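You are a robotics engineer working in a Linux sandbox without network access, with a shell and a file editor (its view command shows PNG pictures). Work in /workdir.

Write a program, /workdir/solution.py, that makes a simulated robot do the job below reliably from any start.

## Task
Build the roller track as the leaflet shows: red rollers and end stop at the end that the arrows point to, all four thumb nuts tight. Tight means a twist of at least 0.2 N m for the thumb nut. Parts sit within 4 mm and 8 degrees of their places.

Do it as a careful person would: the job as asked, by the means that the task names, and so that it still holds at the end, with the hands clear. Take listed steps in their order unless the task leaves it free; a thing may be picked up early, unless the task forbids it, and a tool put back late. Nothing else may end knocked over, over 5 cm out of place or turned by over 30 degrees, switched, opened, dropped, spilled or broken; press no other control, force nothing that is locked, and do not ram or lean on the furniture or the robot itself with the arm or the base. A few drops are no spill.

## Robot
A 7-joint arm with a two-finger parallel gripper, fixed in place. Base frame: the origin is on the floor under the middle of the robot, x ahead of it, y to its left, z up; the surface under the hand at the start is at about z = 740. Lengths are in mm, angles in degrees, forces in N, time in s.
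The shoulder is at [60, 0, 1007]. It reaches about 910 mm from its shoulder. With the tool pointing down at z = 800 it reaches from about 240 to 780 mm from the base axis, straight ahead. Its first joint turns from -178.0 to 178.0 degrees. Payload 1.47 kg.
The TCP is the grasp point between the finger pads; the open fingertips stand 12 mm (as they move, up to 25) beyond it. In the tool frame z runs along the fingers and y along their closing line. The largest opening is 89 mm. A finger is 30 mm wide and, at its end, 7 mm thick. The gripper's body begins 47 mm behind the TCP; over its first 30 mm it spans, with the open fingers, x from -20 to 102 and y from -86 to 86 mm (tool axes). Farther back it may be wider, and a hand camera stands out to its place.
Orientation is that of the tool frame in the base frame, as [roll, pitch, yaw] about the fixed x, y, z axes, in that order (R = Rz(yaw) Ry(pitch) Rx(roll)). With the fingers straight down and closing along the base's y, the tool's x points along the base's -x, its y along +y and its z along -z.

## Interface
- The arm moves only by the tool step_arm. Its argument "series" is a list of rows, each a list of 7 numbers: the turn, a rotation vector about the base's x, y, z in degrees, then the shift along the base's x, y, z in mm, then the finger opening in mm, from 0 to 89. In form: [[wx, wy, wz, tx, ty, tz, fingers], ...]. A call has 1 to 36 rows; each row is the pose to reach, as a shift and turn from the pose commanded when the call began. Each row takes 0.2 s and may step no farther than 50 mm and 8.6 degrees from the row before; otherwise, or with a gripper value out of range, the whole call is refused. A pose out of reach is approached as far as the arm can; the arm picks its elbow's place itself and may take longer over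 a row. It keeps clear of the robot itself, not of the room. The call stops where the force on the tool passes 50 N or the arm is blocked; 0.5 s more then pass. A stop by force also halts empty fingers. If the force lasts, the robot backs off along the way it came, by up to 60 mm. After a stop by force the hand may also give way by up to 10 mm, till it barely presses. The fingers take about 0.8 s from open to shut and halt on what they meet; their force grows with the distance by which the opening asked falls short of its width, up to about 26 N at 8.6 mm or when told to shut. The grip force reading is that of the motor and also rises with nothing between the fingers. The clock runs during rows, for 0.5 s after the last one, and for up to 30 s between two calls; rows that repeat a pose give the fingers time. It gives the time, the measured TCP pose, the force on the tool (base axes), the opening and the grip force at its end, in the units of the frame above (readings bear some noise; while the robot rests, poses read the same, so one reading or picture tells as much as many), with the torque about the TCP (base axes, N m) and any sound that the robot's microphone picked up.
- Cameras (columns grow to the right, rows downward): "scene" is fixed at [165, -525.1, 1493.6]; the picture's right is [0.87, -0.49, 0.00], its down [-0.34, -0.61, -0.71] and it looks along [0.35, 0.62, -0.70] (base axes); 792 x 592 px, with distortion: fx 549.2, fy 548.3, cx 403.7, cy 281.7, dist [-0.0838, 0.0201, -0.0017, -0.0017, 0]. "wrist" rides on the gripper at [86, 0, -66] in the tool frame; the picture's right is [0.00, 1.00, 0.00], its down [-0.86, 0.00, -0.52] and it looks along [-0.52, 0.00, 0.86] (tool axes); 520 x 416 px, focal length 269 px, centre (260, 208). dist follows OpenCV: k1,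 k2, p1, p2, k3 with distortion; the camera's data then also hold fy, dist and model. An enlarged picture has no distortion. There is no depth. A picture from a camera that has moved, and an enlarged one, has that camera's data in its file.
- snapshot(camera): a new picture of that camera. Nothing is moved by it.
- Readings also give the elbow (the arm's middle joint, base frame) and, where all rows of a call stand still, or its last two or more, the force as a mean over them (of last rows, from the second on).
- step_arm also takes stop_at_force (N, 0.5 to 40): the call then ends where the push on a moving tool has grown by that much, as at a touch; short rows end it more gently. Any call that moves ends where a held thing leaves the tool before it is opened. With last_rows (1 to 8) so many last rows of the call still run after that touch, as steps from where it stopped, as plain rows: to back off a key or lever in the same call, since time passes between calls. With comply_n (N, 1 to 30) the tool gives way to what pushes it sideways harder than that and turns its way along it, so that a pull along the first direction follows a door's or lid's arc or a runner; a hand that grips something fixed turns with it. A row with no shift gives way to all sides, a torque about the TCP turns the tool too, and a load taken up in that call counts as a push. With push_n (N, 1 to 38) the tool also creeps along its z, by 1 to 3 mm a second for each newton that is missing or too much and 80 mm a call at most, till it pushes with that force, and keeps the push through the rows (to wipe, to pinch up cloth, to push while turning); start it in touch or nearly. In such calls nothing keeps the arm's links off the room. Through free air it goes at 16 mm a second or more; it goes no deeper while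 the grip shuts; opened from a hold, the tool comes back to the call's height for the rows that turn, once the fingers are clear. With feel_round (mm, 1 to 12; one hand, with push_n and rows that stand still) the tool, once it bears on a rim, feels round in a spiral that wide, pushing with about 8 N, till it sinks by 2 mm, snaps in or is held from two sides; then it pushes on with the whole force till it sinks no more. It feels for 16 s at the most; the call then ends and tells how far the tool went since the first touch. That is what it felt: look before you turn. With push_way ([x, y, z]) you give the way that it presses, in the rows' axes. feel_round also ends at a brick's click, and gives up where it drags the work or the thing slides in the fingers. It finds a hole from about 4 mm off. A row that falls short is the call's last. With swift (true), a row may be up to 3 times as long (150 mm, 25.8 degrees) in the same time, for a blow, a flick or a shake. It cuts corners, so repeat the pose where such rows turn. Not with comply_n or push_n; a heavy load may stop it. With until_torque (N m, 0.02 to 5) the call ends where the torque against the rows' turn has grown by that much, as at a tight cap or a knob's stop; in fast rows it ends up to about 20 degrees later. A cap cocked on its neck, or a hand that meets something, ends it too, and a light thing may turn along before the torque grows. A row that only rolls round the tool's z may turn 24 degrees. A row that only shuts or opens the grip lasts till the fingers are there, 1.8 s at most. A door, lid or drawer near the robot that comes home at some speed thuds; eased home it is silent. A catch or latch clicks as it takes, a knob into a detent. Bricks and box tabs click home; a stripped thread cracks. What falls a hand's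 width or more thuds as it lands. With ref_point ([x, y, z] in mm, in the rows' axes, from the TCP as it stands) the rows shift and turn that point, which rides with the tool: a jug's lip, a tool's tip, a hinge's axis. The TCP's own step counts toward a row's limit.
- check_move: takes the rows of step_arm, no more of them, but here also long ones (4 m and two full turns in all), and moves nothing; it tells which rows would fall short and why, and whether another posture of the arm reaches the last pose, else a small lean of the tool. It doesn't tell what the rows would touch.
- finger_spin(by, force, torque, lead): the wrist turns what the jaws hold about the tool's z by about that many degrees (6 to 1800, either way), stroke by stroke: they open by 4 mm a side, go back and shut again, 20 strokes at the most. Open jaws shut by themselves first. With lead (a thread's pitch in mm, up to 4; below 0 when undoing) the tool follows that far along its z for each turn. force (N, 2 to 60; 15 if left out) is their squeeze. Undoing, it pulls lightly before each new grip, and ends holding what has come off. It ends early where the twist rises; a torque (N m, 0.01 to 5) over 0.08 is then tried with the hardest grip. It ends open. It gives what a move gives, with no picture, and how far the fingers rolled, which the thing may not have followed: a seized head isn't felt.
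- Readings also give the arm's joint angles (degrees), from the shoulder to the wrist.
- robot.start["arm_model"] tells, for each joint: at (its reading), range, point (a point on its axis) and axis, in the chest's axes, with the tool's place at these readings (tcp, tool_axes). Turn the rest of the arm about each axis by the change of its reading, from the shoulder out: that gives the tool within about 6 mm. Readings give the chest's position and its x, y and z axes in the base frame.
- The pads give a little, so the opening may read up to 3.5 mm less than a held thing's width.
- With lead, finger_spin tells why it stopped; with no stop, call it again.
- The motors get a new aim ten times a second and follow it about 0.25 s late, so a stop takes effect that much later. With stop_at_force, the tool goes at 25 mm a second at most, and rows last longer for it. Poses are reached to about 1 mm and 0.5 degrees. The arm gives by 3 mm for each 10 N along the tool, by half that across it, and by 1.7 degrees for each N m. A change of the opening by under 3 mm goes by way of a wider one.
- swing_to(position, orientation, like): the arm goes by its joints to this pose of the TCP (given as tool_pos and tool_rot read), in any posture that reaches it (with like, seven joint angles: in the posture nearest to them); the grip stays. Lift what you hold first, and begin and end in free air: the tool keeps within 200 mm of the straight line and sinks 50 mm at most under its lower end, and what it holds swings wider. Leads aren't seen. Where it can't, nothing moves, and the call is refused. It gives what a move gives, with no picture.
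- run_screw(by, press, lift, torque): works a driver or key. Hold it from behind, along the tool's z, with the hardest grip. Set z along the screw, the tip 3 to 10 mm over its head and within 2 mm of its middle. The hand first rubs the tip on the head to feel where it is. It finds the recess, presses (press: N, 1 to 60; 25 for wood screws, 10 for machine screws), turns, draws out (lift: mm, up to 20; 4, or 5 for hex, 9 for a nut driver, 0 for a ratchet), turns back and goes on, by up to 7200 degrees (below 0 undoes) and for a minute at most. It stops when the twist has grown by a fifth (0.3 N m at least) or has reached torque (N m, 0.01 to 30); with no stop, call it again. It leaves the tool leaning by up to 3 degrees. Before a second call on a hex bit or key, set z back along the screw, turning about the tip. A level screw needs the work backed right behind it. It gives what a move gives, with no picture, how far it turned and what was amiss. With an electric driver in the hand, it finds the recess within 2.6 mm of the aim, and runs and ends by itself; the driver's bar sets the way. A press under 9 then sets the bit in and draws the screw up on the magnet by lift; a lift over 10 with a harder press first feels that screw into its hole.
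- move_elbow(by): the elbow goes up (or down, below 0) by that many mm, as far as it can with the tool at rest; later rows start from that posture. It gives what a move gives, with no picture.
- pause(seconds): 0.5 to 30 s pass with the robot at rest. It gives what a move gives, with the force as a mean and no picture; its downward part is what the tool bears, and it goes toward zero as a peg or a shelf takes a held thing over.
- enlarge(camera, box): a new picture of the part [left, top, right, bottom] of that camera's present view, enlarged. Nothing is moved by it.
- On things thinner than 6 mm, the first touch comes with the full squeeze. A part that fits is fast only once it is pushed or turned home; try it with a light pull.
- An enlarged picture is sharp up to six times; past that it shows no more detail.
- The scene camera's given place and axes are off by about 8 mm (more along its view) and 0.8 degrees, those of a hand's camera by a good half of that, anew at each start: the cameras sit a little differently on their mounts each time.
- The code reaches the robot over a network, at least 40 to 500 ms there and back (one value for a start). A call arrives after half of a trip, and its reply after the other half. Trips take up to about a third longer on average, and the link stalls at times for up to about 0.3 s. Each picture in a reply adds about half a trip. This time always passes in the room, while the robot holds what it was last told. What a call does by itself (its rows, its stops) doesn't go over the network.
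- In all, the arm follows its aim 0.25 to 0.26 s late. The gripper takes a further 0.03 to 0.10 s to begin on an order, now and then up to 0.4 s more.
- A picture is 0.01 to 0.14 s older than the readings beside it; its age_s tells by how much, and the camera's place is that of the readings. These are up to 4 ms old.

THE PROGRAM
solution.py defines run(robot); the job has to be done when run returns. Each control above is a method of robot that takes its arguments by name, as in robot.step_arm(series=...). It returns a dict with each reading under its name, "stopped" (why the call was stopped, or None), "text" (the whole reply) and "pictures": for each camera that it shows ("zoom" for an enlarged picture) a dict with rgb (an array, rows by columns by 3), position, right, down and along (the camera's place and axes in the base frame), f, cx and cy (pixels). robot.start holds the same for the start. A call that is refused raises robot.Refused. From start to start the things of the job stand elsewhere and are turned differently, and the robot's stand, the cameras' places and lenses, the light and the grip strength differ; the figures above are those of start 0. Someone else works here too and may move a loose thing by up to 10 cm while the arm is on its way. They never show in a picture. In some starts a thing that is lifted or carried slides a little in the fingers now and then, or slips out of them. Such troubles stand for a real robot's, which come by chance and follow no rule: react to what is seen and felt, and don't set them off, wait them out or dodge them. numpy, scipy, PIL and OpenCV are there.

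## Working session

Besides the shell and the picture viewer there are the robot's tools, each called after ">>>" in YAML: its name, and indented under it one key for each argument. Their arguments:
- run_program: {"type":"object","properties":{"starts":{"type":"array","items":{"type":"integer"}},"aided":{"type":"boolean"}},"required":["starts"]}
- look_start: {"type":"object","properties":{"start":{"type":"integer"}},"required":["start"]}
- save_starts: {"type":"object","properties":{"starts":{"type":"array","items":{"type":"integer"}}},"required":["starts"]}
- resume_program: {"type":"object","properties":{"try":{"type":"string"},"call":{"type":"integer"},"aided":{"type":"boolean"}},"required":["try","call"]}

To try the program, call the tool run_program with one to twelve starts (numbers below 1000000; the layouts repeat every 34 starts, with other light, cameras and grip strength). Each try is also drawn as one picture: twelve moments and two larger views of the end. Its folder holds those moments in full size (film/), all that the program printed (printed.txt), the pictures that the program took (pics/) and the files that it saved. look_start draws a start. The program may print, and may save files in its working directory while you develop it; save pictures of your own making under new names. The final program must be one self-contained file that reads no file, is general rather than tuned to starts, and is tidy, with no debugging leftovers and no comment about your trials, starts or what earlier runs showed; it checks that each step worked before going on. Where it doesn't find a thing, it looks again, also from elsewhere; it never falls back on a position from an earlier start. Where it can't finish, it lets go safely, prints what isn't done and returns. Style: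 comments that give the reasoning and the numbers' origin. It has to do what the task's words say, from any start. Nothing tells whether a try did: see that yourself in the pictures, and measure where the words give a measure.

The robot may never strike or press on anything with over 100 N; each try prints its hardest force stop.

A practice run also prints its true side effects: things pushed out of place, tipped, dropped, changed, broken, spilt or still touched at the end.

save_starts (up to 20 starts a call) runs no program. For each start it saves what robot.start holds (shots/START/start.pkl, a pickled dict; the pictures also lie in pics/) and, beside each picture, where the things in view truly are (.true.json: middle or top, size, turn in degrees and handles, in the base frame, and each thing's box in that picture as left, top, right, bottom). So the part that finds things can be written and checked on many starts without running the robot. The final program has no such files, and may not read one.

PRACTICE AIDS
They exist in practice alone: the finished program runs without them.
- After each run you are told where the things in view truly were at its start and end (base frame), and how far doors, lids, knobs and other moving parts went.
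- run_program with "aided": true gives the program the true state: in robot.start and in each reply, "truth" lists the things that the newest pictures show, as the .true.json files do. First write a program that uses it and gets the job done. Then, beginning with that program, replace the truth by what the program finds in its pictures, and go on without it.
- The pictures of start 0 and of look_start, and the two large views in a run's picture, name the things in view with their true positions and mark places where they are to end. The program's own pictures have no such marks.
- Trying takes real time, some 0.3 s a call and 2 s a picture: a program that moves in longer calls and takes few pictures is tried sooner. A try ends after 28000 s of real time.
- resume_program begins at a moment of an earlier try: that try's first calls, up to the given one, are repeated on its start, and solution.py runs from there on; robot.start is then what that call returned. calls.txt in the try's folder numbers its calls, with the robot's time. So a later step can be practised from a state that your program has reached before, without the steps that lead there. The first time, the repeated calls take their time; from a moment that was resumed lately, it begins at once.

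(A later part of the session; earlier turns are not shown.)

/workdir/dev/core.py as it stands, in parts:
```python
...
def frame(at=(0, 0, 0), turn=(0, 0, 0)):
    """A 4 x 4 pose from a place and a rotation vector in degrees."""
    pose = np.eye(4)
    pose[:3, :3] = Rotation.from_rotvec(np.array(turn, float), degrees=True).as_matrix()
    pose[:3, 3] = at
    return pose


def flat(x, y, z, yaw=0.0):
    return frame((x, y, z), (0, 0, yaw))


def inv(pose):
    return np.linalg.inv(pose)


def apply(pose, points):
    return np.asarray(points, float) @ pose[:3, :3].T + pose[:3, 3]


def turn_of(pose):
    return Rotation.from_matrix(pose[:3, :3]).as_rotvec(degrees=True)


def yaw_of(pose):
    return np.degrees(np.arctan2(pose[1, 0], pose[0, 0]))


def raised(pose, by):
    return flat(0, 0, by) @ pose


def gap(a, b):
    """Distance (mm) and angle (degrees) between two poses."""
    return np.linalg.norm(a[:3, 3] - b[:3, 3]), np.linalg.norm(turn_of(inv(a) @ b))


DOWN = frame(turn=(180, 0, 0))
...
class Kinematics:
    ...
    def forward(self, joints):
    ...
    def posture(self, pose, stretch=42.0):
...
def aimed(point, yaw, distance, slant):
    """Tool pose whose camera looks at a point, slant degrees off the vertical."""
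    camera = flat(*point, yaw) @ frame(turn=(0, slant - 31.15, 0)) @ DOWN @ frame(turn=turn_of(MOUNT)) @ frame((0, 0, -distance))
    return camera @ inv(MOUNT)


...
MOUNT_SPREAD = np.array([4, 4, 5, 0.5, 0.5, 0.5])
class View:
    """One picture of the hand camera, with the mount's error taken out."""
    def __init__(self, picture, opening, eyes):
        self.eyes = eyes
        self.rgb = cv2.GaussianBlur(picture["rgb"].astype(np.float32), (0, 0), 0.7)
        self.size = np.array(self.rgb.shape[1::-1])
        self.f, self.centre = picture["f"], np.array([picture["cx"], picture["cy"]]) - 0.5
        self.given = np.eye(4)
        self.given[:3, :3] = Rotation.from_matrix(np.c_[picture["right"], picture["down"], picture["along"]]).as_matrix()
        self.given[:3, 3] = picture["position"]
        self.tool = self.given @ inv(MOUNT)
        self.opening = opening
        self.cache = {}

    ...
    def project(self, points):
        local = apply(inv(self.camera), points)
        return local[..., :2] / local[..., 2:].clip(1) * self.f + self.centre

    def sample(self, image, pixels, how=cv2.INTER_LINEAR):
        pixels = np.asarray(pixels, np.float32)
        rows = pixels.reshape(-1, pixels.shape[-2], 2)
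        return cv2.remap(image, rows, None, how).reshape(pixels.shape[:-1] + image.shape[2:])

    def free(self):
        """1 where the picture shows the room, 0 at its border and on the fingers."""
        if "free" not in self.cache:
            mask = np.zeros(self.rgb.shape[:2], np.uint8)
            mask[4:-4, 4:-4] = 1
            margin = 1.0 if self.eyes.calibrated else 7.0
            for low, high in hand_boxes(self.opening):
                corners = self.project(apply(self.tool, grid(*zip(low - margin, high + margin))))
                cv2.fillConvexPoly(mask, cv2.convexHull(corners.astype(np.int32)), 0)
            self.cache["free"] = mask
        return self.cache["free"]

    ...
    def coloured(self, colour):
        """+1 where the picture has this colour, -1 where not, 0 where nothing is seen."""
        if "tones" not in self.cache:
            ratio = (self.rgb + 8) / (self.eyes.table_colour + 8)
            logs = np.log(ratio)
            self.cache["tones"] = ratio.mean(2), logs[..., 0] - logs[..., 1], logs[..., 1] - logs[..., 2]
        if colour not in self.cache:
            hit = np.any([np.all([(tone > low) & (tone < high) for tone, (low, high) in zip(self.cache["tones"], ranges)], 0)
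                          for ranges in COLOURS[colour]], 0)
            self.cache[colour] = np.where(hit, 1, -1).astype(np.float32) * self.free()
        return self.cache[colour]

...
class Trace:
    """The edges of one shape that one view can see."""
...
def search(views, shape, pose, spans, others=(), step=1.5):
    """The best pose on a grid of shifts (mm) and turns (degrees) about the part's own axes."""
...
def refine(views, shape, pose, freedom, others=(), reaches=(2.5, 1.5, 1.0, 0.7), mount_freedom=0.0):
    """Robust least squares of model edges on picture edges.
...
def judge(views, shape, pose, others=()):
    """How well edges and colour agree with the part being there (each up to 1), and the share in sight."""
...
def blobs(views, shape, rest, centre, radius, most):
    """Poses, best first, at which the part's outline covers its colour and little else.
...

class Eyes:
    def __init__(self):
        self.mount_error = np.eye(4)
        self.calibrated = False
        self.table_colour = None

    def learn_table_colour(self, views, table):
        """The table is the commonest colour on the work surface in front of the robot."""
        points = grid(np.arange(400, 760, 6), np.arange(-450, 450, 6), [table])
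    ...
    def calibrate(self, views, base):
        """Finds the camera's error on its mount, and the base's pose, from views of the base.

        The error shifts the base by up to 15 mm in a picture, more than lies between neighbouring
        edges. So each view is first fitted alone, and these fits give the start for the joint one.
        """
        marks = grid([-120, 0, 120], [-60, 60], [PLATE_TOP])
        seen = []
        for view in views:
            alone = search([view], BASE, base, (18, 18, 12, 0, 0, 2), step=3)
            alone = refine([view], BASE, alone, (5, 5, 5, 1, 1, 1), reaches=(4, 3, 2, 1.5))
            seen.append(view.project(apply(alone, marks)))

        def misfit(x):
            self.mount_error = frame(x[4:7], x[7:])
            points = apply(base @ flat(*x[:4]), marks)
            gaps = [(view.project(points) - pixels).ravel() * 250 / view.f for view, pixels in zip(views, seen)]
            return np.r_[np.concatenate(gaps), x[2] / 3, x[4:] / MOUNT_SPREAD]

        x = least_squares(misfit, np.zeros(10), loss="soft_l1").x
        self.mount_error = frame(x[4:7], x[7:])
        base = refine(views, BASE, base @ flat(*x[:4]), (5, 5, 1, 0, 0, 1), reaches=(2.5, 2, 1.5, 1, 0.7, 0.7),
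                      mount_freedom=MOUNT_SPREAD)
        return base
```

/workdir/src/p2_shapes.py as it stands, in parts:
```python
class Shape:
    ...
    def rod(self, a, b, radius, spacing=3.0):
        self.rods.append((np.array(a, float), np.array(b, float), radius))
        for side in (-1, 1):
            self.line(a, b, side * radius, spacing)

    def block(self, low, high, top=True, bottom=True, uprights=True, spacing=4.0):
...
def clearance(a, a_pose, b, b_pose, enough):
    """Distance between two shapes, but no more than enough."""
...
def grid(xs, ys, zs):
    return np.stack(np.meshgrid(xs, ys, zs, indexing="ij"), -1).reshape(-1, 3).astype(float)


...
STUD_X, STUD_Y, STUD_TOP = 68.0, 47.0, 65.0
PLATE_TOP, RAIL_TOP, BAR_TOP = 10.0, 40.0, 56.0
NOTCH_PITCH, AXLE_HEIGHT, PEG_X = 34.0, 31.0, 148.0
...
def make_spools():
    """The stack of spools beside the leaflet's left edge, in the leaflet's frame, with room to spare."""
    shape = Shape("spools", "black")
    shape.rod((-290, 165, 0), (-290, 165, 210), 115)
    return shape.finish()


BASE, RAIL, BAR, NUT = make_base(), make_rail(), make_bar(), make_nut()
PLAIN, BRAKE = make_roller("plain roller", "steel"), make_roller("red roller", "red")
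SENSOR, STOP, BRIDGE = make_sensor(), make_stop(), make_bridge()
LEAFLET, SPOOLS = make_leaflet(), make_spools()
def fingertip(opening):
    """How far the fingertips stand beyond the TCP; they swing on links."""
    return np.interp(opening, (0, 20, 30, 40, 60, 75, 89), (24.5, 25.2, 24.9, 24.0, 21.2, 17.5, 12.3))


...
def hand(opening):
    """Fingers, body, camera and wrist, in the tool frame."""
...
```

View /tmp/z.png

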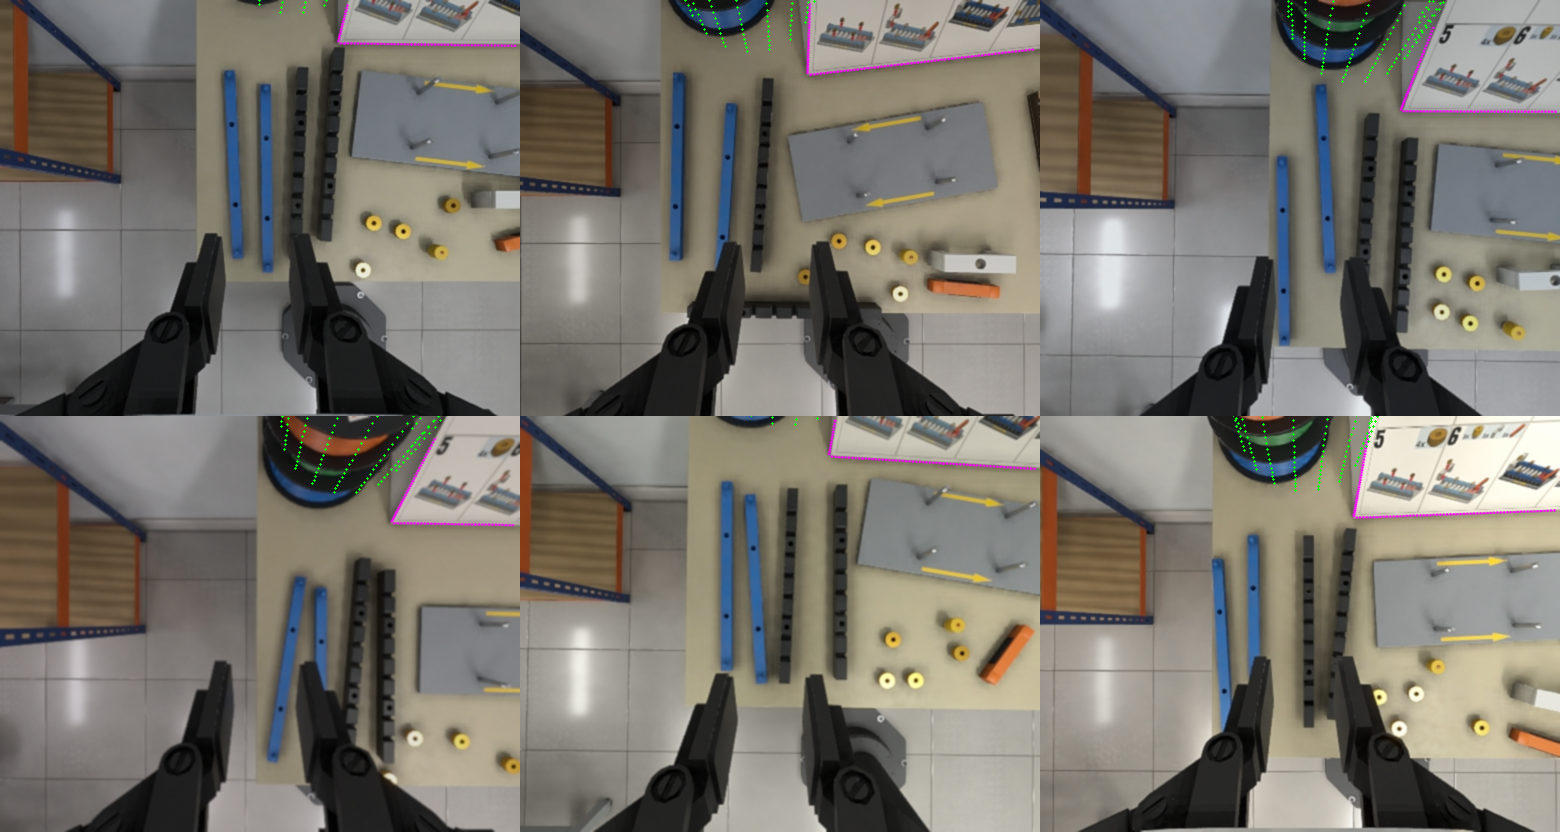

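```bash
cd /workdir && python3 - <<'E'
p='src/p2_shapes.py'; s=open(p).read()
s=s.replace("    shape.rod((-290, 165, 0), (-290, 165, 210), 115)\n","    shape.block((-460, 30, 0), (-210, 280, 210))\n")
open(p,'w').write(s)
p='src/p3_vision.py'; s=open(p).read()
s=s.replace('''        base = refine(views, BASE, base @ flat(*x[:4]), (5, 5, 1, 0, 0, 1), reaches=(2.5, 2, 1.5, 1, 0.7, 0.7),
                      mount_freedom=MOUNT_SPREAD)
        return base''','''        return refine(views, BASE, base @ flat(*x[:4]), (5, 5, 1, 0, 0, 1), reaches=(2.5, 2, 1.5, 1, 0.7, 0.7),
                      mount_freedom=MOUNT_SPREAD)''')
s=s.replace('''        if "free" not in self.cache:
            mask = np.zeros(self.rgb.shape[:2], np.uint8)
            mask[4:-4, 4:-4] = 1
            margin = 1.0 if self.eyes.calibrated else 7.0
''','''        margin = 1.0 if self.eyes.calibrated else 7.0
        if ("free", margin) not in self.cache:
            mask = np.zeros(self.rgb.shape[:2], np.uint8)
            mask[4:-4, 4:-4] = 1
''').replace('''            self.cache["free"] = mask
        return self.cache["free"]''','''            self.cache["free", margin] = mask
        return self.cache["free", margin]''')
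s=s.replace('''.astype(np.float32) * self.free()
        return self.cache[colour]''','''.astype(np.float32)
        return self.cache[colour] * self.free()''')
s=s.replace('''class Eyes:''','''def along_arrows(views, base):
    """The base's pose, turned if need be so that its x runs the way the arrows point."""
    barbs = grid([33, 35, 37, 39], [-70.3, -60.7, 60.7, 70.3], [PLATE_TOP])
    ways = [base, base @ flat(0, 0, 0, 180)]
    yellow = [sum(view.sample(view.coloured("yellow"), view.project(apply(way, barbs))).sum() for view in views)
              for way in ways]
    log("arrows", yellow)  #dbg
    return ways[int(np.argmax(yellow))]


class Eyes:''')
open(p,'w').write(s)
E
cat > src/p4_arm.py <<'E'
class Trouble(Exception):
    """A step went wrong in a way that a fresh look and another go may mend."""


class Arm:
    def __init__(self, robot):
        self.robot, self.reading = robot, robot.start
        self.kinematics = Kinematics(robot.start)
        self.opening = 89

    @property
    def pose(self):
        pose = frame(self.reading["tool_pos"])
        pose[:3, :3] = Rotation.from_euler("xyz", self.reading["tool_rot"], degrees=True).as_matrix()
        return pose

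    @property
    def width(self):
        return self.reading["grip_width"]

    def rows(self, rows, **options):
        """Runs rows of (turn, shift); tells whether they ran to their end."""
        self.reading = self.robot.step_arm(series=[[*map(float, row), float(self.opening)] for row in rows], **options)
        return not self.reading["stopped"]

    def move(self, goal, step=40.0, start=None, **options):
        """A straight move, in rows of at most this many mm."""
        start = self.pose if start is None else start
        turn, shift = turn_of(goal @ inv(start)), goal[:3, 3] - start[:3, 3]
        count = int(np.clip(np.ceil(max(np.linalg.norm(shift) / step, np.linalg.norm(turn) / 8)), 1, 36))
        return self.rows([np.r_[turn, shift] * (i + 1) / count for i in range(count)], **options)

    def swing(self, goal, joints):
        angles = Rotation.from_matrix(goal[:3, :3]).as_euler("xyz", degrees=True)
        self.reading = self.robot.swing_to(position=goal[:3, 3].tolist(), orientation=angles.tolist(), like=joints.tolist())
        return not self.reading["stopped"]

    def fingers(self, opening):
        if opening != self.opening:
            self.opening = opening
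            self.rows([np.zeros(6)])

    def within_reach(self, pose, most=200):
        """The pose, drawn toward the shoulder as far as the arm needs, and its joint angles."""
        for pull in range(0, most + 1, 10):
            joints = self.kinematics.posture(self.drawn_in(pose, pull))
            if joints is not None:
                return self.drawn_in(pose, pull), joints
        return None, None

    def drawn_in(self, pose, by):
        way = self.kinematics.shoulder[:2] - pose[:2, 3]
        return flat(*way * by / np.linalg.norm(way), 0) @ pose
E
cat > src/p5_bench.py <<'E'
TABLE = 740.0
COUNTS = {RAIL: 2, BAR: 2, BRAKE: 2, PLAIN: 6, STOP: 1, BRIDGE: 1, SENSOR: 1, NUT: 4}
ROLLERS, ROUND = (PLAIN, BRAKE), (NUT, SENSOR)
RACK_HEIGHT = 19.0


class Part:
    def __init__(self, shape, pose):
        self.shape, self.pose = shape, pose


class Bench:
    """What is known of the table: the track so far, the loose parts, and what stands around them."""

    def __init__(self, robot):
        self.robot, self.arm, self.eyes = robot, Arm(robot), Eyes()
        self.base = None
        self.fixtures, self.loose = [], []
        self.mounted = []  # poses in the base's frame
        self.held = None  # pose in the tool's frame

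    def track(self):
        return [(BASE, np.eye(4))] + [(part.shape, part.pose) for part in self.mounted]

    def things(self, but=None):
        track = [] if self.base is None else [(shape, self.base @ place) for shape, place in self.track()]
        return track + [(part.shape, part.pose) for part in self.loose if part is not but]

    def room(self, tool, opening, held=None, but=None, enough=15.0):
        """Least distance of the hand, and of what it holds, from the table and all on it."""
        bodies = [(hand(opening), tool)] + ([(held.shape, tool @ held.pose)] if held else [])
        least = min(enough, *(apply(pose, shape.hull)[:, 2].min() - TABLE for shape, pose in bodies))
        for body, thing in itertools.product(bodies, self.things(but) + self.fixtures):
            least = clearance(*body, *thing, least)
        return least

    def look(self, at=None, zoom=2.0):
        """A picture of the hand camera; with a point given, an enlarged one about that point."""
        view = View(self.robot.snapshot(camera="wrist")["pictures"]["wrist"], self.arm.width, self.eyes)
        if at is None:
            return [view]
        half = view.size / zoom / 2
        centre = np.clip(view.project(at), half, view.size - half)
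        picture = self.robot.enlarge(camera="wrist", box=np.r_[centre - half, centre + half].tolist())["pictures"]["zoom"]
        return [view, View(picture, self.arm.width, self.eyes)]

    def lowest(self, tool):
        points = apply(tool, hand(self.arm.opening).hull)
        if self.held:
            points = np.vstack([points, apply(tool @ self.held.pose, self.held.shape.hull)])
        return points[:, 2].min()

    def above(self, tool, level):
        """The pose raised until all that the arm carries is so high over the table, and within reach."""
        return self.arm.within_reach(raised(tool, max(0, TABLE + level - self.lowest(tool))))

    def swing_room(self, a, b):
        count = int(np.abs(b - a).max() / 4) + 2
        poses = [self.arm.kinematics.forward(joints)[0] for joints in np.linspace(a, b, count)]
        return min(self.room(pose, self.arm.opening, self.held) for pose in poses)

    def travel(self, goal):
        """Brings the hand over the goal by the lowest clear way."""
        arm, here = self.arm, self.arm.pose
        # A swing turns the joints evenly. Where a long part would sweep the leaflet, it goes by way
        # of a pose nearer the robot.
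        for level, detour in itertools.product((80, 100, 125, 150, 200, 280), (0, 70, 140)):
            stops = [self.above(here, level), self.above(goal, level)]
            if any(pose is None for pose, _ in stops):
                continue
            if detour:
                middle = arm.kinematics.forward((stops[0][1] + stops[1][1]) / 2)[0]
                stops.insert(1, self.above(arm.drawn_in(middle, detour), level))
            if stops[1][0] is not None and all(self.swing_room(a[1], b[1]) >= 12 for a, b in zip(stops, stops[1:])):
                break
        else:
            raise Trouble("no clear way")
        log("travel", level, detour, stops[-1][0][:3, 3], yaw_of(stops[-1][0]))  #dbg
        self.rise(stops[0][0])
        for pose, joints in stops[1:]:
            if not arm.swing(pose, joints):
                raise Trouble("stopped on the way")

    def rise(self, goal):
        if gap(goal, self.arm.pose)[0] > 3 and not self.arm.move(goal, 25):
            raise Trouble("stopped on the way up")

    def view_from(self, point, yaw, distance, slant):
        """Takes the camera to look at a point, if the arm can get it there."""
        pose, _ = self.arm.within_reach(aimed(point, yaw, distance, slant), 120)
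        if pose is None or self.room(pose, self.arm.opening, enough=30) < 30:
            return False
        self.travel(pose)
        return True

    def overview(self, x=520):
        self.arm.fingers(89)
        sides = (330, 0, -330) if self.arm.pose[1, 3] > 0 else (-330, 0, 330)
        return [self.look()[0] for y in sides if self.view_from((x, y, TABLE), 0, 490, 0)]

    def settle(self, views, shape, pose, others=(), slack=1.0):
        """Fits a part that lies flat near this pose."""
        long = shape.high[0] > 100
        turn = 0 if shape in ROUND else 2.5 if long else 6
        spans = np.array([(40 if shape is RAIL else 15) if long else 9, 7 + 6 * (shape.high[1] > 50), 0, 0, 0, turn])
        pose = search(views, shape, pose, spans * slack, others, step=2)
        return refine(views, shape, pose, (5, 5, 0.5, 0, 0, turn), others)

    def first_look(self):
        views = self.overview()
        self.eyes.learn_table_colour(views, TABLE)
        table = flat(0, 0, TABLE)
        for pose in blobs(views, LEAFLET, table, (700, 0), 420, 1):
            pose = self.settle(views, LEAFLET, pose)
            self.fixtures = [(LEAFLET, pose), (SPOOLS, pose)]
        bases = [self.settle(views, BASE, pose) for pose in blobs(views, BASE, table, (560, 0), 500, 3)]
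        self.base = max(bases, key=lambda pose: sum(judge(views, BASE, pose)[:2]))
        middle, close = self.base[:3, 3] + (0, 0, 20), []
        for yaw, distance, slant in ((-90, 330, 5), (-110, 220, 35), (0, 260, -5), (110, 220, 35), (90, 330, 5)):
            if self.view_from(middle, yaw, distance, slant):
                close += self.look(middle)
        for _ in range(2):
            self.base = along_arrows(close, self.eyes.calibrate(close, self.base))
        self.eyes.calibrated = True
        log("base", self.base[:3, 3], yaw_of(self.base), judge(close, BASE, self.base), len(close), self.eyes.mount_error[:3, 3], turn_of(self.eyes.mount_error))  #dbg
        self.take_stock(views + close[::2])

    def take_stock(self, views):
        """Finds the loose parts; where two claim one spot, the better fit has it."""
        self.loose, found = [], []
        track = self.things()
        for shape, count in COUNTS.items():
            rest = flat(0, 0, TABLE + RACK_HEIGHT * (shape in ROLLERS))
            for pose in blobs(views[:3], shape, rest, self.base[:2, 3], 620, count + 5):
                pose = self.settle(views[:3], shape, pose, track)
                edges, colour, _ = judge(views[:3], shape, pose, track)
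                log("  cand", shape.name, pose[:3, 3], edges, colour, error(shape, pose))  #dbg
                if edges > 0.3 and colour > 0.6:
                    found.append((edges + 0.3 * colour, Part(shape, pose)))
        for _, part in sorted(found, key=lambda entry: -entry[0]):
            have = sum(other.shape is part.shape for other in self.loose + self.mounted)
            if have < COUNTS[part.shape] and all(clearance(part.shape, part.pose, *thing, 1) > -3 for thing in self.things()):
                self.loose.append(part)
        log("stock", [(part.shape.name, error(part.shape, part.pose)[:2].round().tolist()) for part in self.loose])  #dbg
E
cat > src/p6_job.py <<'E'
# For each part: the width between the pads, how high over its origin the fingertips go, and how far
# over its seat it first meets its stud, peg or notch.
WIDTH = {RAIL: 18, BAR: 18, PLAIN: 22, BRAKE: 22, NUT: 26, STOP: 24, BRIDGE: 28, SENSOR: 24}
TIP = {RAIL: 9, BAR: 4.5, PLAIN: -4.5, BRAKE: -4.5, NUT: 4, STOP: 3.5, BRIDGE: 36, SENSOR: 14}
ENTRY = {RAIL: 55, BAR: 25, PLAIN: 12, BRAKE: 12, NUT: 9, STOP: 11, BRIDGE: 11, SENSOR: 10}


def grasps(shape):
    """Tool poses in the part's frame with their costs: upright and in the middle is best."""
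    offsets = (0, -12, 12, -25, 25) if shape in (RAIL, BAR) else (0,) if shape in ROUND else (0, -10, 10)
    yaws = range(0, 360, 15) if shape in ROUND else (0, 180)
    rolls = (0, *range(-40, 0, 5), *range(5, 41, 5)) if shape in ROLLERS else (0,)
    pitches = (0,) if shape is NUT else (0, -4, 4, -8, 8, -14, 14, -20, 20)
    for offset, yaw, roll, pitch in itertools.product(offsets, yaws, rolls, pitches):
        tip = TIP[shape] + 12 * abs(np.sin(np.radians(pitch))) * (shape not in ROLLERS) + abs(roll) / 30
        lean = flat(offset, 0, 0, yaw) @ frame(turn=(roll, 0, 0)) @ frame((0, 0, tip), (0, pitch, 0))
        yield abs(offset) / 4 + abs(roll) / 3 + abs(pitch), lean @ DOWN @ frame((0, 0, -fingertip(WIDTH[shape])))


def in_hand(shape, pose):
    """A part's pose in the tool's frame, with the turn that a round part doesn't show taken out."""
    axes = pose[:3, :3].copy()
    if shape in ROLLERS:
        axes[:, 1] = np.cross((0, 0, -1), axes[:, 0])
        axes[:, 2] = np.cross(axes[:, 0], axes[:, 1])
    elif shape in ROUND:
        axes[:, 1] = np.cross(axes[:, 2], (1, 0, 0))
        axes[:, 0] = np.cross(axes[:, 1], axes[:, 2])
    pose = pose.copy()
    pose[:3, :3] = axes / np.linalg.norm(axes, axis=0)
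    return pose


class Job(Bench):
    def seatings(self, held, seat):
        """The seat, turned in each way that the part fits it and the hand can bring it; roomiest first."""
        ways = []
        for yaw in range(0, 360, 15) if held.shape in ROUND else (0, 180):
            turned = seat @ flat(0, 0, 0, yaw)
            tool = self.base @ turned @ inv(held.pose)
            if all(self.arm.kinematics.posture(raised(tool, up), 34) is not None for up in (0, ENTRY[held.shape] + 6)):
                room = self.room(tool, WIDTH[held.shape] + 5, enough=3)
                turn = abs(yaw_of(tool) - yaw_of(self.arm.pose))
                if room > 0.5:
                    ways.append((turn / 200 - room, turned))
        return [turned for _, turned in sorted(ways, key=lambda way: way[0])]

    def plan_grasp(self, part, seat):
        """The cheapest grasp that is in reach and clear of the neighbours, here and at the seat."""
        shape, best = part.shape, None
        turn = lambda grasp: abs(yaw_of(part.pose @ grasp) - yaw_of(self.arm.pose)) / 200
        for cost, grasp in sorted(((cost + turn(grasp), grasp) for cost, grasp in grasps(shape)), key=lambda g: g[0]):
            if best and cost >= best[0]:
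                break
            tool = part.pose @ grasp
            if any(self.arm.kinematics.posture(raised(tool, up), 36) is None for up in (0, 30)):
                continue
            # The gap left between the fingers and the part counts as room, too.
            room, opening = max((min(spare / 2, self.room(tool, WIDTH[shape] + spare, but=part, enough=6) + 0.5), WIDTH[shape] + spare)
                                for spare in (12, 8, 5))
            cost += 4 * (4 - min(room, 4))
            if room > 1 and (not best or cost < best[0]) and self.seatings(Part(shape, in_hand(shape, inv(grasp))), seat):
                best = cost, grasp, opening
        if not best:
            raise Trouble(f"no grasp on the {shape.name}")
        log("grasp", best[0], best[2], best[1][:3, 3], turn_of(best[1] @ DOWN))  #dbg
        return best[1:]

    def check(self, part, slack):
        """Measures a loose part anew from where the hand is."""
        views, others = self.look(), self.things(part)
        pose = self.settle(views, part.shape, part.pose, others, slack)
        edges, colour, seen = judge(views, part.shape, pose, others)
        log("check", part.shape.name, edges, colour, seen, "moved", (inv(part.pose) @ pose)[:3, 3], turn_of(inv(part.pose) @ pose), "err", error(part.shape, pose))  #dbg
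        keep(views, [(part.shape, pose)])  #dbg
        if edges < 0.3 or colour < 0.5:
            raise Trouble(f"the {part.shape.name} is not where it was")
        part.pose = pose

    def pick(self, part, seat):
        arm, shape = self.arm, part.shape
        grasp, opening = self.plan_grasp(part, seat)
        arm.opening = opening
        self.travel(part.pose @ grasp)
        self.check(part, 1.0)
        grasp, arm.opening = self.plan_grasp(part, seat)
        tool = part.pose @ grasp
        back = frame((0, 0, -(shape.high[2] - TIP[shape]) - 6))
        if not arm.move(tool @ back, 20):
            raise Trouble("stopped over the part")
        self.check(part, 0.3)
        tool = part.pose @ grasp
        arm.move(tool @ back)
        if not arm.move(tool, 5, stop_at_force=6):
            raise Trouble("the fingers met something")
        arm.fingers(0)
        if not -4 < arm.width - WIDTH[shape] < 1.5:
            raise Trouble(f"missed the {shape.name}")
        arm.opening = 0
        self.loose.remove(part)
        self.held = Part(shape, in_hand(shape, inv(arm.pose) @ part.pose))
        arm.move(raised(arm.pose, 16), 8)

    def measure(self, slack):
        """Measures the held part and the track in one picture, so that the camera's errors cancel."""
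        views, held = self.look(), self.held
        tool, shape = views[0].tool, held.shape
        pose = tool @ held.pose
        if slack:
            pose = search(views, shape, pose, np.array([10, 0, 6, 0, 6, 0]) * slack, step=1)
        pose = refine(views, shape, pose, (3, 0.7, 3, 0.3 * (shape not in ROLLERS), 3, 0.7 * (shape not in ROUND)), reaches=(1.5, 1, 0.7, 0.5))
        base = refine(views, self.track(), self.base, (1, 1, 0.5, 0, 0, 0.4), [(shape, pose)], reaches=(2, 1.5, 1, 0.7))
        log("measure", judge(views, shape, pose), "slid", (inv(tool @ held.pose) @ pose)[:3, 3], turn_of(inv(tool @ held.pose) @ pose), "base", (inv(self.base) @ base)[:3, 3], turn_of(inv(self.base) @ base)[2], "err", error(shape, pose))  #dbg
        keep(views, [(shape, pose)] + [(s, base @ p) for s, p in self.track()])  #dbg
        held.pose = inv(tool) @ pose
        return tool, base

    def offer(self, seat):
        """Brings the held part just over its seat; returns the tool's pose for it seated."""
        arm, held = self.arm, self.held
        seat = self.seatings(held, seat)[0]
        self.travel(self.base @ seat @ inv(held.pose))
        for slack in (1, 0, 0, 0):
            tool, base = self.measure(slack)
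            seated = base @ seat @ inv(held.pose)
            hover = raised(seated, ENTRY[held.shape] + 4)
            distance, angle = gap(tool, hover)
            if not arm.move(hover, 10, start=tool):
                raise Trouble("met something over the seat")
            if distance < 1.5 and angle < 0.6:
                break
        return seat, seated

    def lower(self, seated, entry):
        """Lowers the part till it bears; tells how far over its seat it stopped."""
        depths = np.r_[2:11:2, np.arange(15, entry, 5), np.arange(max(12, entry), entry + 9, 2)]
        self.arm.rows([(0, 0, 0, 0, 0, -depth) for depth in depths], stop_at_force=5)
        short = self.arm.pose[2, 3] - seated[2, 3]
        log("lower", short, self.arm.reading["force"], self.arm.reading["moment"], (inv(seated) @ self.arm.pose)[:3, 3])  #dbg
        return short

    def mount(self, shape, seat):
        arm = self.arm
        part = min((part for part in self.loose if part.shape is shape), key=lambda part: np.linalg.norm(part.pose[:2, 3]))
        self.pick(part, seat)
        seat, seated = self.offer(seat)
        short = self.lower(seated, ENTRY[shape])
        if shape is NUT:
            return
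        if short > 3:
            raise Trouble("did not go in")
        arm.fingers(WIDTH[shape] + 5)
        self.held = None
        arm.move(raised(arm.pose, 45), 15)
        views = self.look()
        base = refine(views, self.track(), self.base, (1, 1, 0.5, 0, 0, 0.4), [(shape, self.base @ seat)], reaches=(2, 1.5, 1, 0.7))
        pose = refine(views, shape, base @ seat, (2, 2, 1, 0, 0.5, 1), self.things())
        log("seated", judge(views, shape, pose, self.things()), (inv(base @ seat) @ pose)[:3, 3], turn_of(inv(base @ seat) @ pose), "err", error(shape, pose))  #dbg
        keep(views, [(shape, pose)] + [(s, base @ p) for s, p in self.track()])  #dbg
        self.mounted.append(Part(shape, inv(base) @ pose))

    def steps(self):
        sides = sorted((-STUD_Y, STUD_Y), key=lambda y: -np.linalg.norm(apply(self.base, (0, y, 0))[:2]))
        steps = [(RAIL, flat(0, y, PLATE_TOP)) for y in sides]
        notches = {BRAKE: [7, 6], PLAIN: [0, 1, 2, 3, 4, 5]}
        rollers = sorted((part for part in self.loose if part.shape in ROLLERS), key=lambda part: np.linalg.norm(part.pose[:2, 3]))
        steps += [(part.shape, flat((notches[part.shape].pop(0) - 3.5) * NOTCH_PITCH, 0, AXLE_HEIGHT, 90)) for part in rollers]
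        steps += [(BAR, flat(0, y, RAIL_TOP)) for y in sides]
        steps += [(NUT, flat(x, y, BAR_TOP)) for y in sides for x in (-STUD_X, STUD_X)]
        steps += [(STOP, flat(PEG_X, 0, BAR_TOP, 90)), (BRIDGE, flat(-PEG_X, 0, BAR_TOP, 90)), (SENSOR, flat(-PEG_X, 0, BAR_TOP + 40))]
        return steps
E
cat > dev/build.py <<'E'
import glob,sys
src='\n\n'.join(open(f).read().rstrip()+'\n' for f in sorted(glob.glob('/workdir/src/p*.py')))
open('/workdir/dev/core.py','w').write(src+'\n\n'+open('/workdir/dev/hooks.py').read())
E
cat > dev/hooks.py <<'E'
# ---- development hooks
import pickle, time, os
np.set_printoptions(precision=2, suppress=True, linewidth=250)
DEV = dict(file=None, truth=[], n=0, pics=0, t=0, kept=0)
def _fmt(a):
    if isinstance(a, (float, np.floating)): return '%.2f' % a
    if isinstance(a, tuple): return '(' + ' '.join(map(_fmt, a)) + ')'
    return str(a)
def log(*a):
    s = ' '.join(map(_fmt, a))
    if DEV['file'] is None: print(s)
    else: DEV['file'].write(s + '\n'); DEV['file'].flush()
def error(shape, pose):
    name = {'red roller': 'brake roller'}.get(shape.name, shape.name)
    c = apply(pose, (shape.low + shape.high) / 2)
    ts = [t for t in DEV['truth'] if t['name'] == name]
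    if not ts: return np.full(4, np.nan)
    t = min(ts, key=lambda t: np.linalg.norm(c - t['centre']))
    return np.r_[c - t['centre'], (yaw_of(pose) - t['yaw'] + 45) % 90 - 45].round(1)
def keep(views, things):
    if DEV['file'] is None: return
    v = views[-1]; im = cv2.resize(v.rgb.clip(0, 255).astype('u1'), None, fx=1.5, fy=1.5, interpolation=cv2.INTER_CUBIC)
    for i, (sh, pose) in enumerate(things):
        t = Trace(v, sh, pose, things[:i] + things[i + 1:])
        if len(t.points):
            for q in v.project(apply(pose, t.points)): cv2.circle(im, tuple(np.int32(((q + .5) * 1.5 - .5) * 8)), 5, (255, 0, 255) if i == 0 else (0, 255, 0), -1, cv2.LINE_AA, 3)
    cv2.putText(im, str(DEV['n']), (5, 20), 0, .6, (255, 0, 0), 2)
    cv2.imwrite('fit/%04d.jpg' % DEV['n'], im[..., ::-1])
PLAINKEYS = ('t','tool_pos','tool_rot','force','mean force','moment','grip_width','grasp_force','joint angles','elbow','chest position','chest axes',"joints allow a turn about the tool's z of")
class Recorder:
    def __init__(s, robot):
        s.r = robot; s.start = robot.start; s.Refused = robot.Refused
        DEV['file'] = open('dev.log', 'w'); DEV['truth'] = robot.start.get('truth', []); os.makedirs('fit', exist_ok=True)
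        s.f = open('calls.pkl', 'wb'); pickle.dump(('start', {}, robot.start), s.f)
    def __getattr__(s, name):
        def call(**k):
            r = getattr(s.r, name)(**k); DEV['n'] += 1
            pickle.dump((name, k, r), s.f); s.f.flush()
            if r.get('truth'): DEV['truth'] = r['truth']
            if 'tool_pos' in r:
                extra = [l for l in r['text'].split('\n') if l.split(':')[0] not in PLAINKEYS and not l.startswith('truth')]
                last = np.round(k['series'][-1], 1).tolist() if 'series' in k else ''
                log('   #%d' % DEV['n'], name[:5], last, 't', r['t'], r['tool_pos'], r['tool_rot'], 'F', r['force'], 'g', r['grip_width'], r['grasp_force'], *extra)
            return r
        return call
import core as _self
SHAPES = [BASE, RAIL, BAR, NUT, PLAIN, BRAKE, SENSOR, STOP, BRIDGE, LEAFLET, SPOOLS]
class _P(pickle.Pickler):
    def persistent_id(s, o):
        if isinstance(o, Shape): return o.name
        if isinstance(o, Recorder): return 'robot'
def save_state(job, extra=None):
    with open('state_%04d.pkl' % DEV['n'], 'wb') as f: _P(f).dump((job.__dict__, extra))
def load_state(path, robot):
    class U(pickle.Unpickler):
        def persistent_load(s, pid): return robot if pid == 'robot' else [x for x in SHAPES if x.name == pid][0]
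    d, extra = U(open(path, 'rb')).load(); job = Job.__new__(Job); job.__dict__.update(d)
    DEV['n'] = int(path[-8:-4])
    return job, extra
def calls(folder):
    out = []
    with open(folder + '/calls.pkl', 'rb') as f:
        while True:
            try: out.append(pickle.load(f))
            except Exception: return out
E
sed -i '/^import core as _self/d' dev/hooks.py
cat > solution.py <<'E'
import sys
sys.path.insert(0, '/workdir/dev')
from core import *
import traceback
def run(robot):
    job = Job(Recorder(robot))
    try:
        job.first_look()
        steps = job.steps()
        for i, (shape, seat) in enumerate(steps[:4]):
            save_state(job, steps[i:]); log('=====', i, shape.name, DEV['n'])
            job.mount(shape, seat)
        save_state(job, steps[4:])
    except Exception:
        log(traceback.format_exc()); print('failed')
E
python3 dev/build.py && python3 -c "
import sys; sys.path.insert(0,'dev'); import core"
```

```text
(no output)
```

>>> run_program:
  starts: [0]
  aided: true

```text
start 0: the program ran to its end; ended at 137 s after 100 calls; force stops 0; side effects: none; picture: runs/006_start0/film.png
truly, at the start (base frame, mm): track base middle [612.0, 96.0, 772.0], turned -87.0 degrees; notched rail middle [565.0, 324.0, 755.0], turned 2.0 degrees; guide bar middle [589.0, 420.0, 753.0], turned -1.0 degrees; notched rail middle [550.0, 369.0, 755.0], turned 0.0 degrees; guide bar middle [551.0, 488.0, 753.0], turned -1.0 degrees; plain roller middle [424.0, -263.0, 759.0], turned 15.0 degrees; plain roller middle [465.0, -252.0, 759.0], turned 15.0 degrees; plain roller middle [546.0, -231.0, 759.0], turned 15.0 degrees; plain roller middle [587.0, -220.0, 759.0], turned 15.0 degrees; plain roller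 middle [668.0, -199.0, 759.0], turned 15.0 degrees; plain roller middle [708.0, -188.0, 759.0], turned 15.0 degrees; brake roller middle [505.0, -242.0, 759.0], turned 15.0 degrees; brake roller middle [627.0, -210.0, 759.0], turned 15.0 degrees; end stop middle [385.0, -31.0, 750.0], turned -176.0 degrees; sensor bridge middle [458.0, -55.0, 765.0], turned 29.0 degrees; tray sensor middle [497.0, 264.0, 755.0], turned -83.0 degrees
truly, at the end (base frame, mm): track base middle [612.0, 96.0, 772.0], turned -87.0 degrees; notched rail middle [660.0, 98.0, 765.0], turned -88.0 degrees; guide bar middle [589.0, 420.0, 753.0], turned -1.0 degrees; notched rail middle [566.0, 94.0, 765.0], turned -88.0 degrees; guide bar middle [551.0, 488.0, 753.0], turned -1.0 degrees; plain roller middle [609.0, 215.0, 771.0], turned 93.0 degrees; plain roller middle [610.0, 180.0, 771.0], turned 93.0 degrees; plain roller middle [546.0, -231.0, 759.0], turned 15.0 degrees; plain roller middle [587.0, -220.0, 759.0], turned 15.0 degrees; plain roller middle [668.0, -199.0, 759.0], turned 15.0 degrees; plain roller middle [708.0, -188.0, 759.0], turned 15.0 degrees; brake roller middle [505.0, -242.0, 759.0], turned 15.0 degrees; brake roller middle [627.0, -210.0, 759.0], turned 15.0 degrees; end stop middle [385.0, -31.0, 750.0], turned -176.0 degrees; sensor bridge middle [458.0, -55.0, 765.0], turned 29.0 degrees; tray sensor middle [497.0, 264.0, 755.0], turned -83.0 degrees
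```

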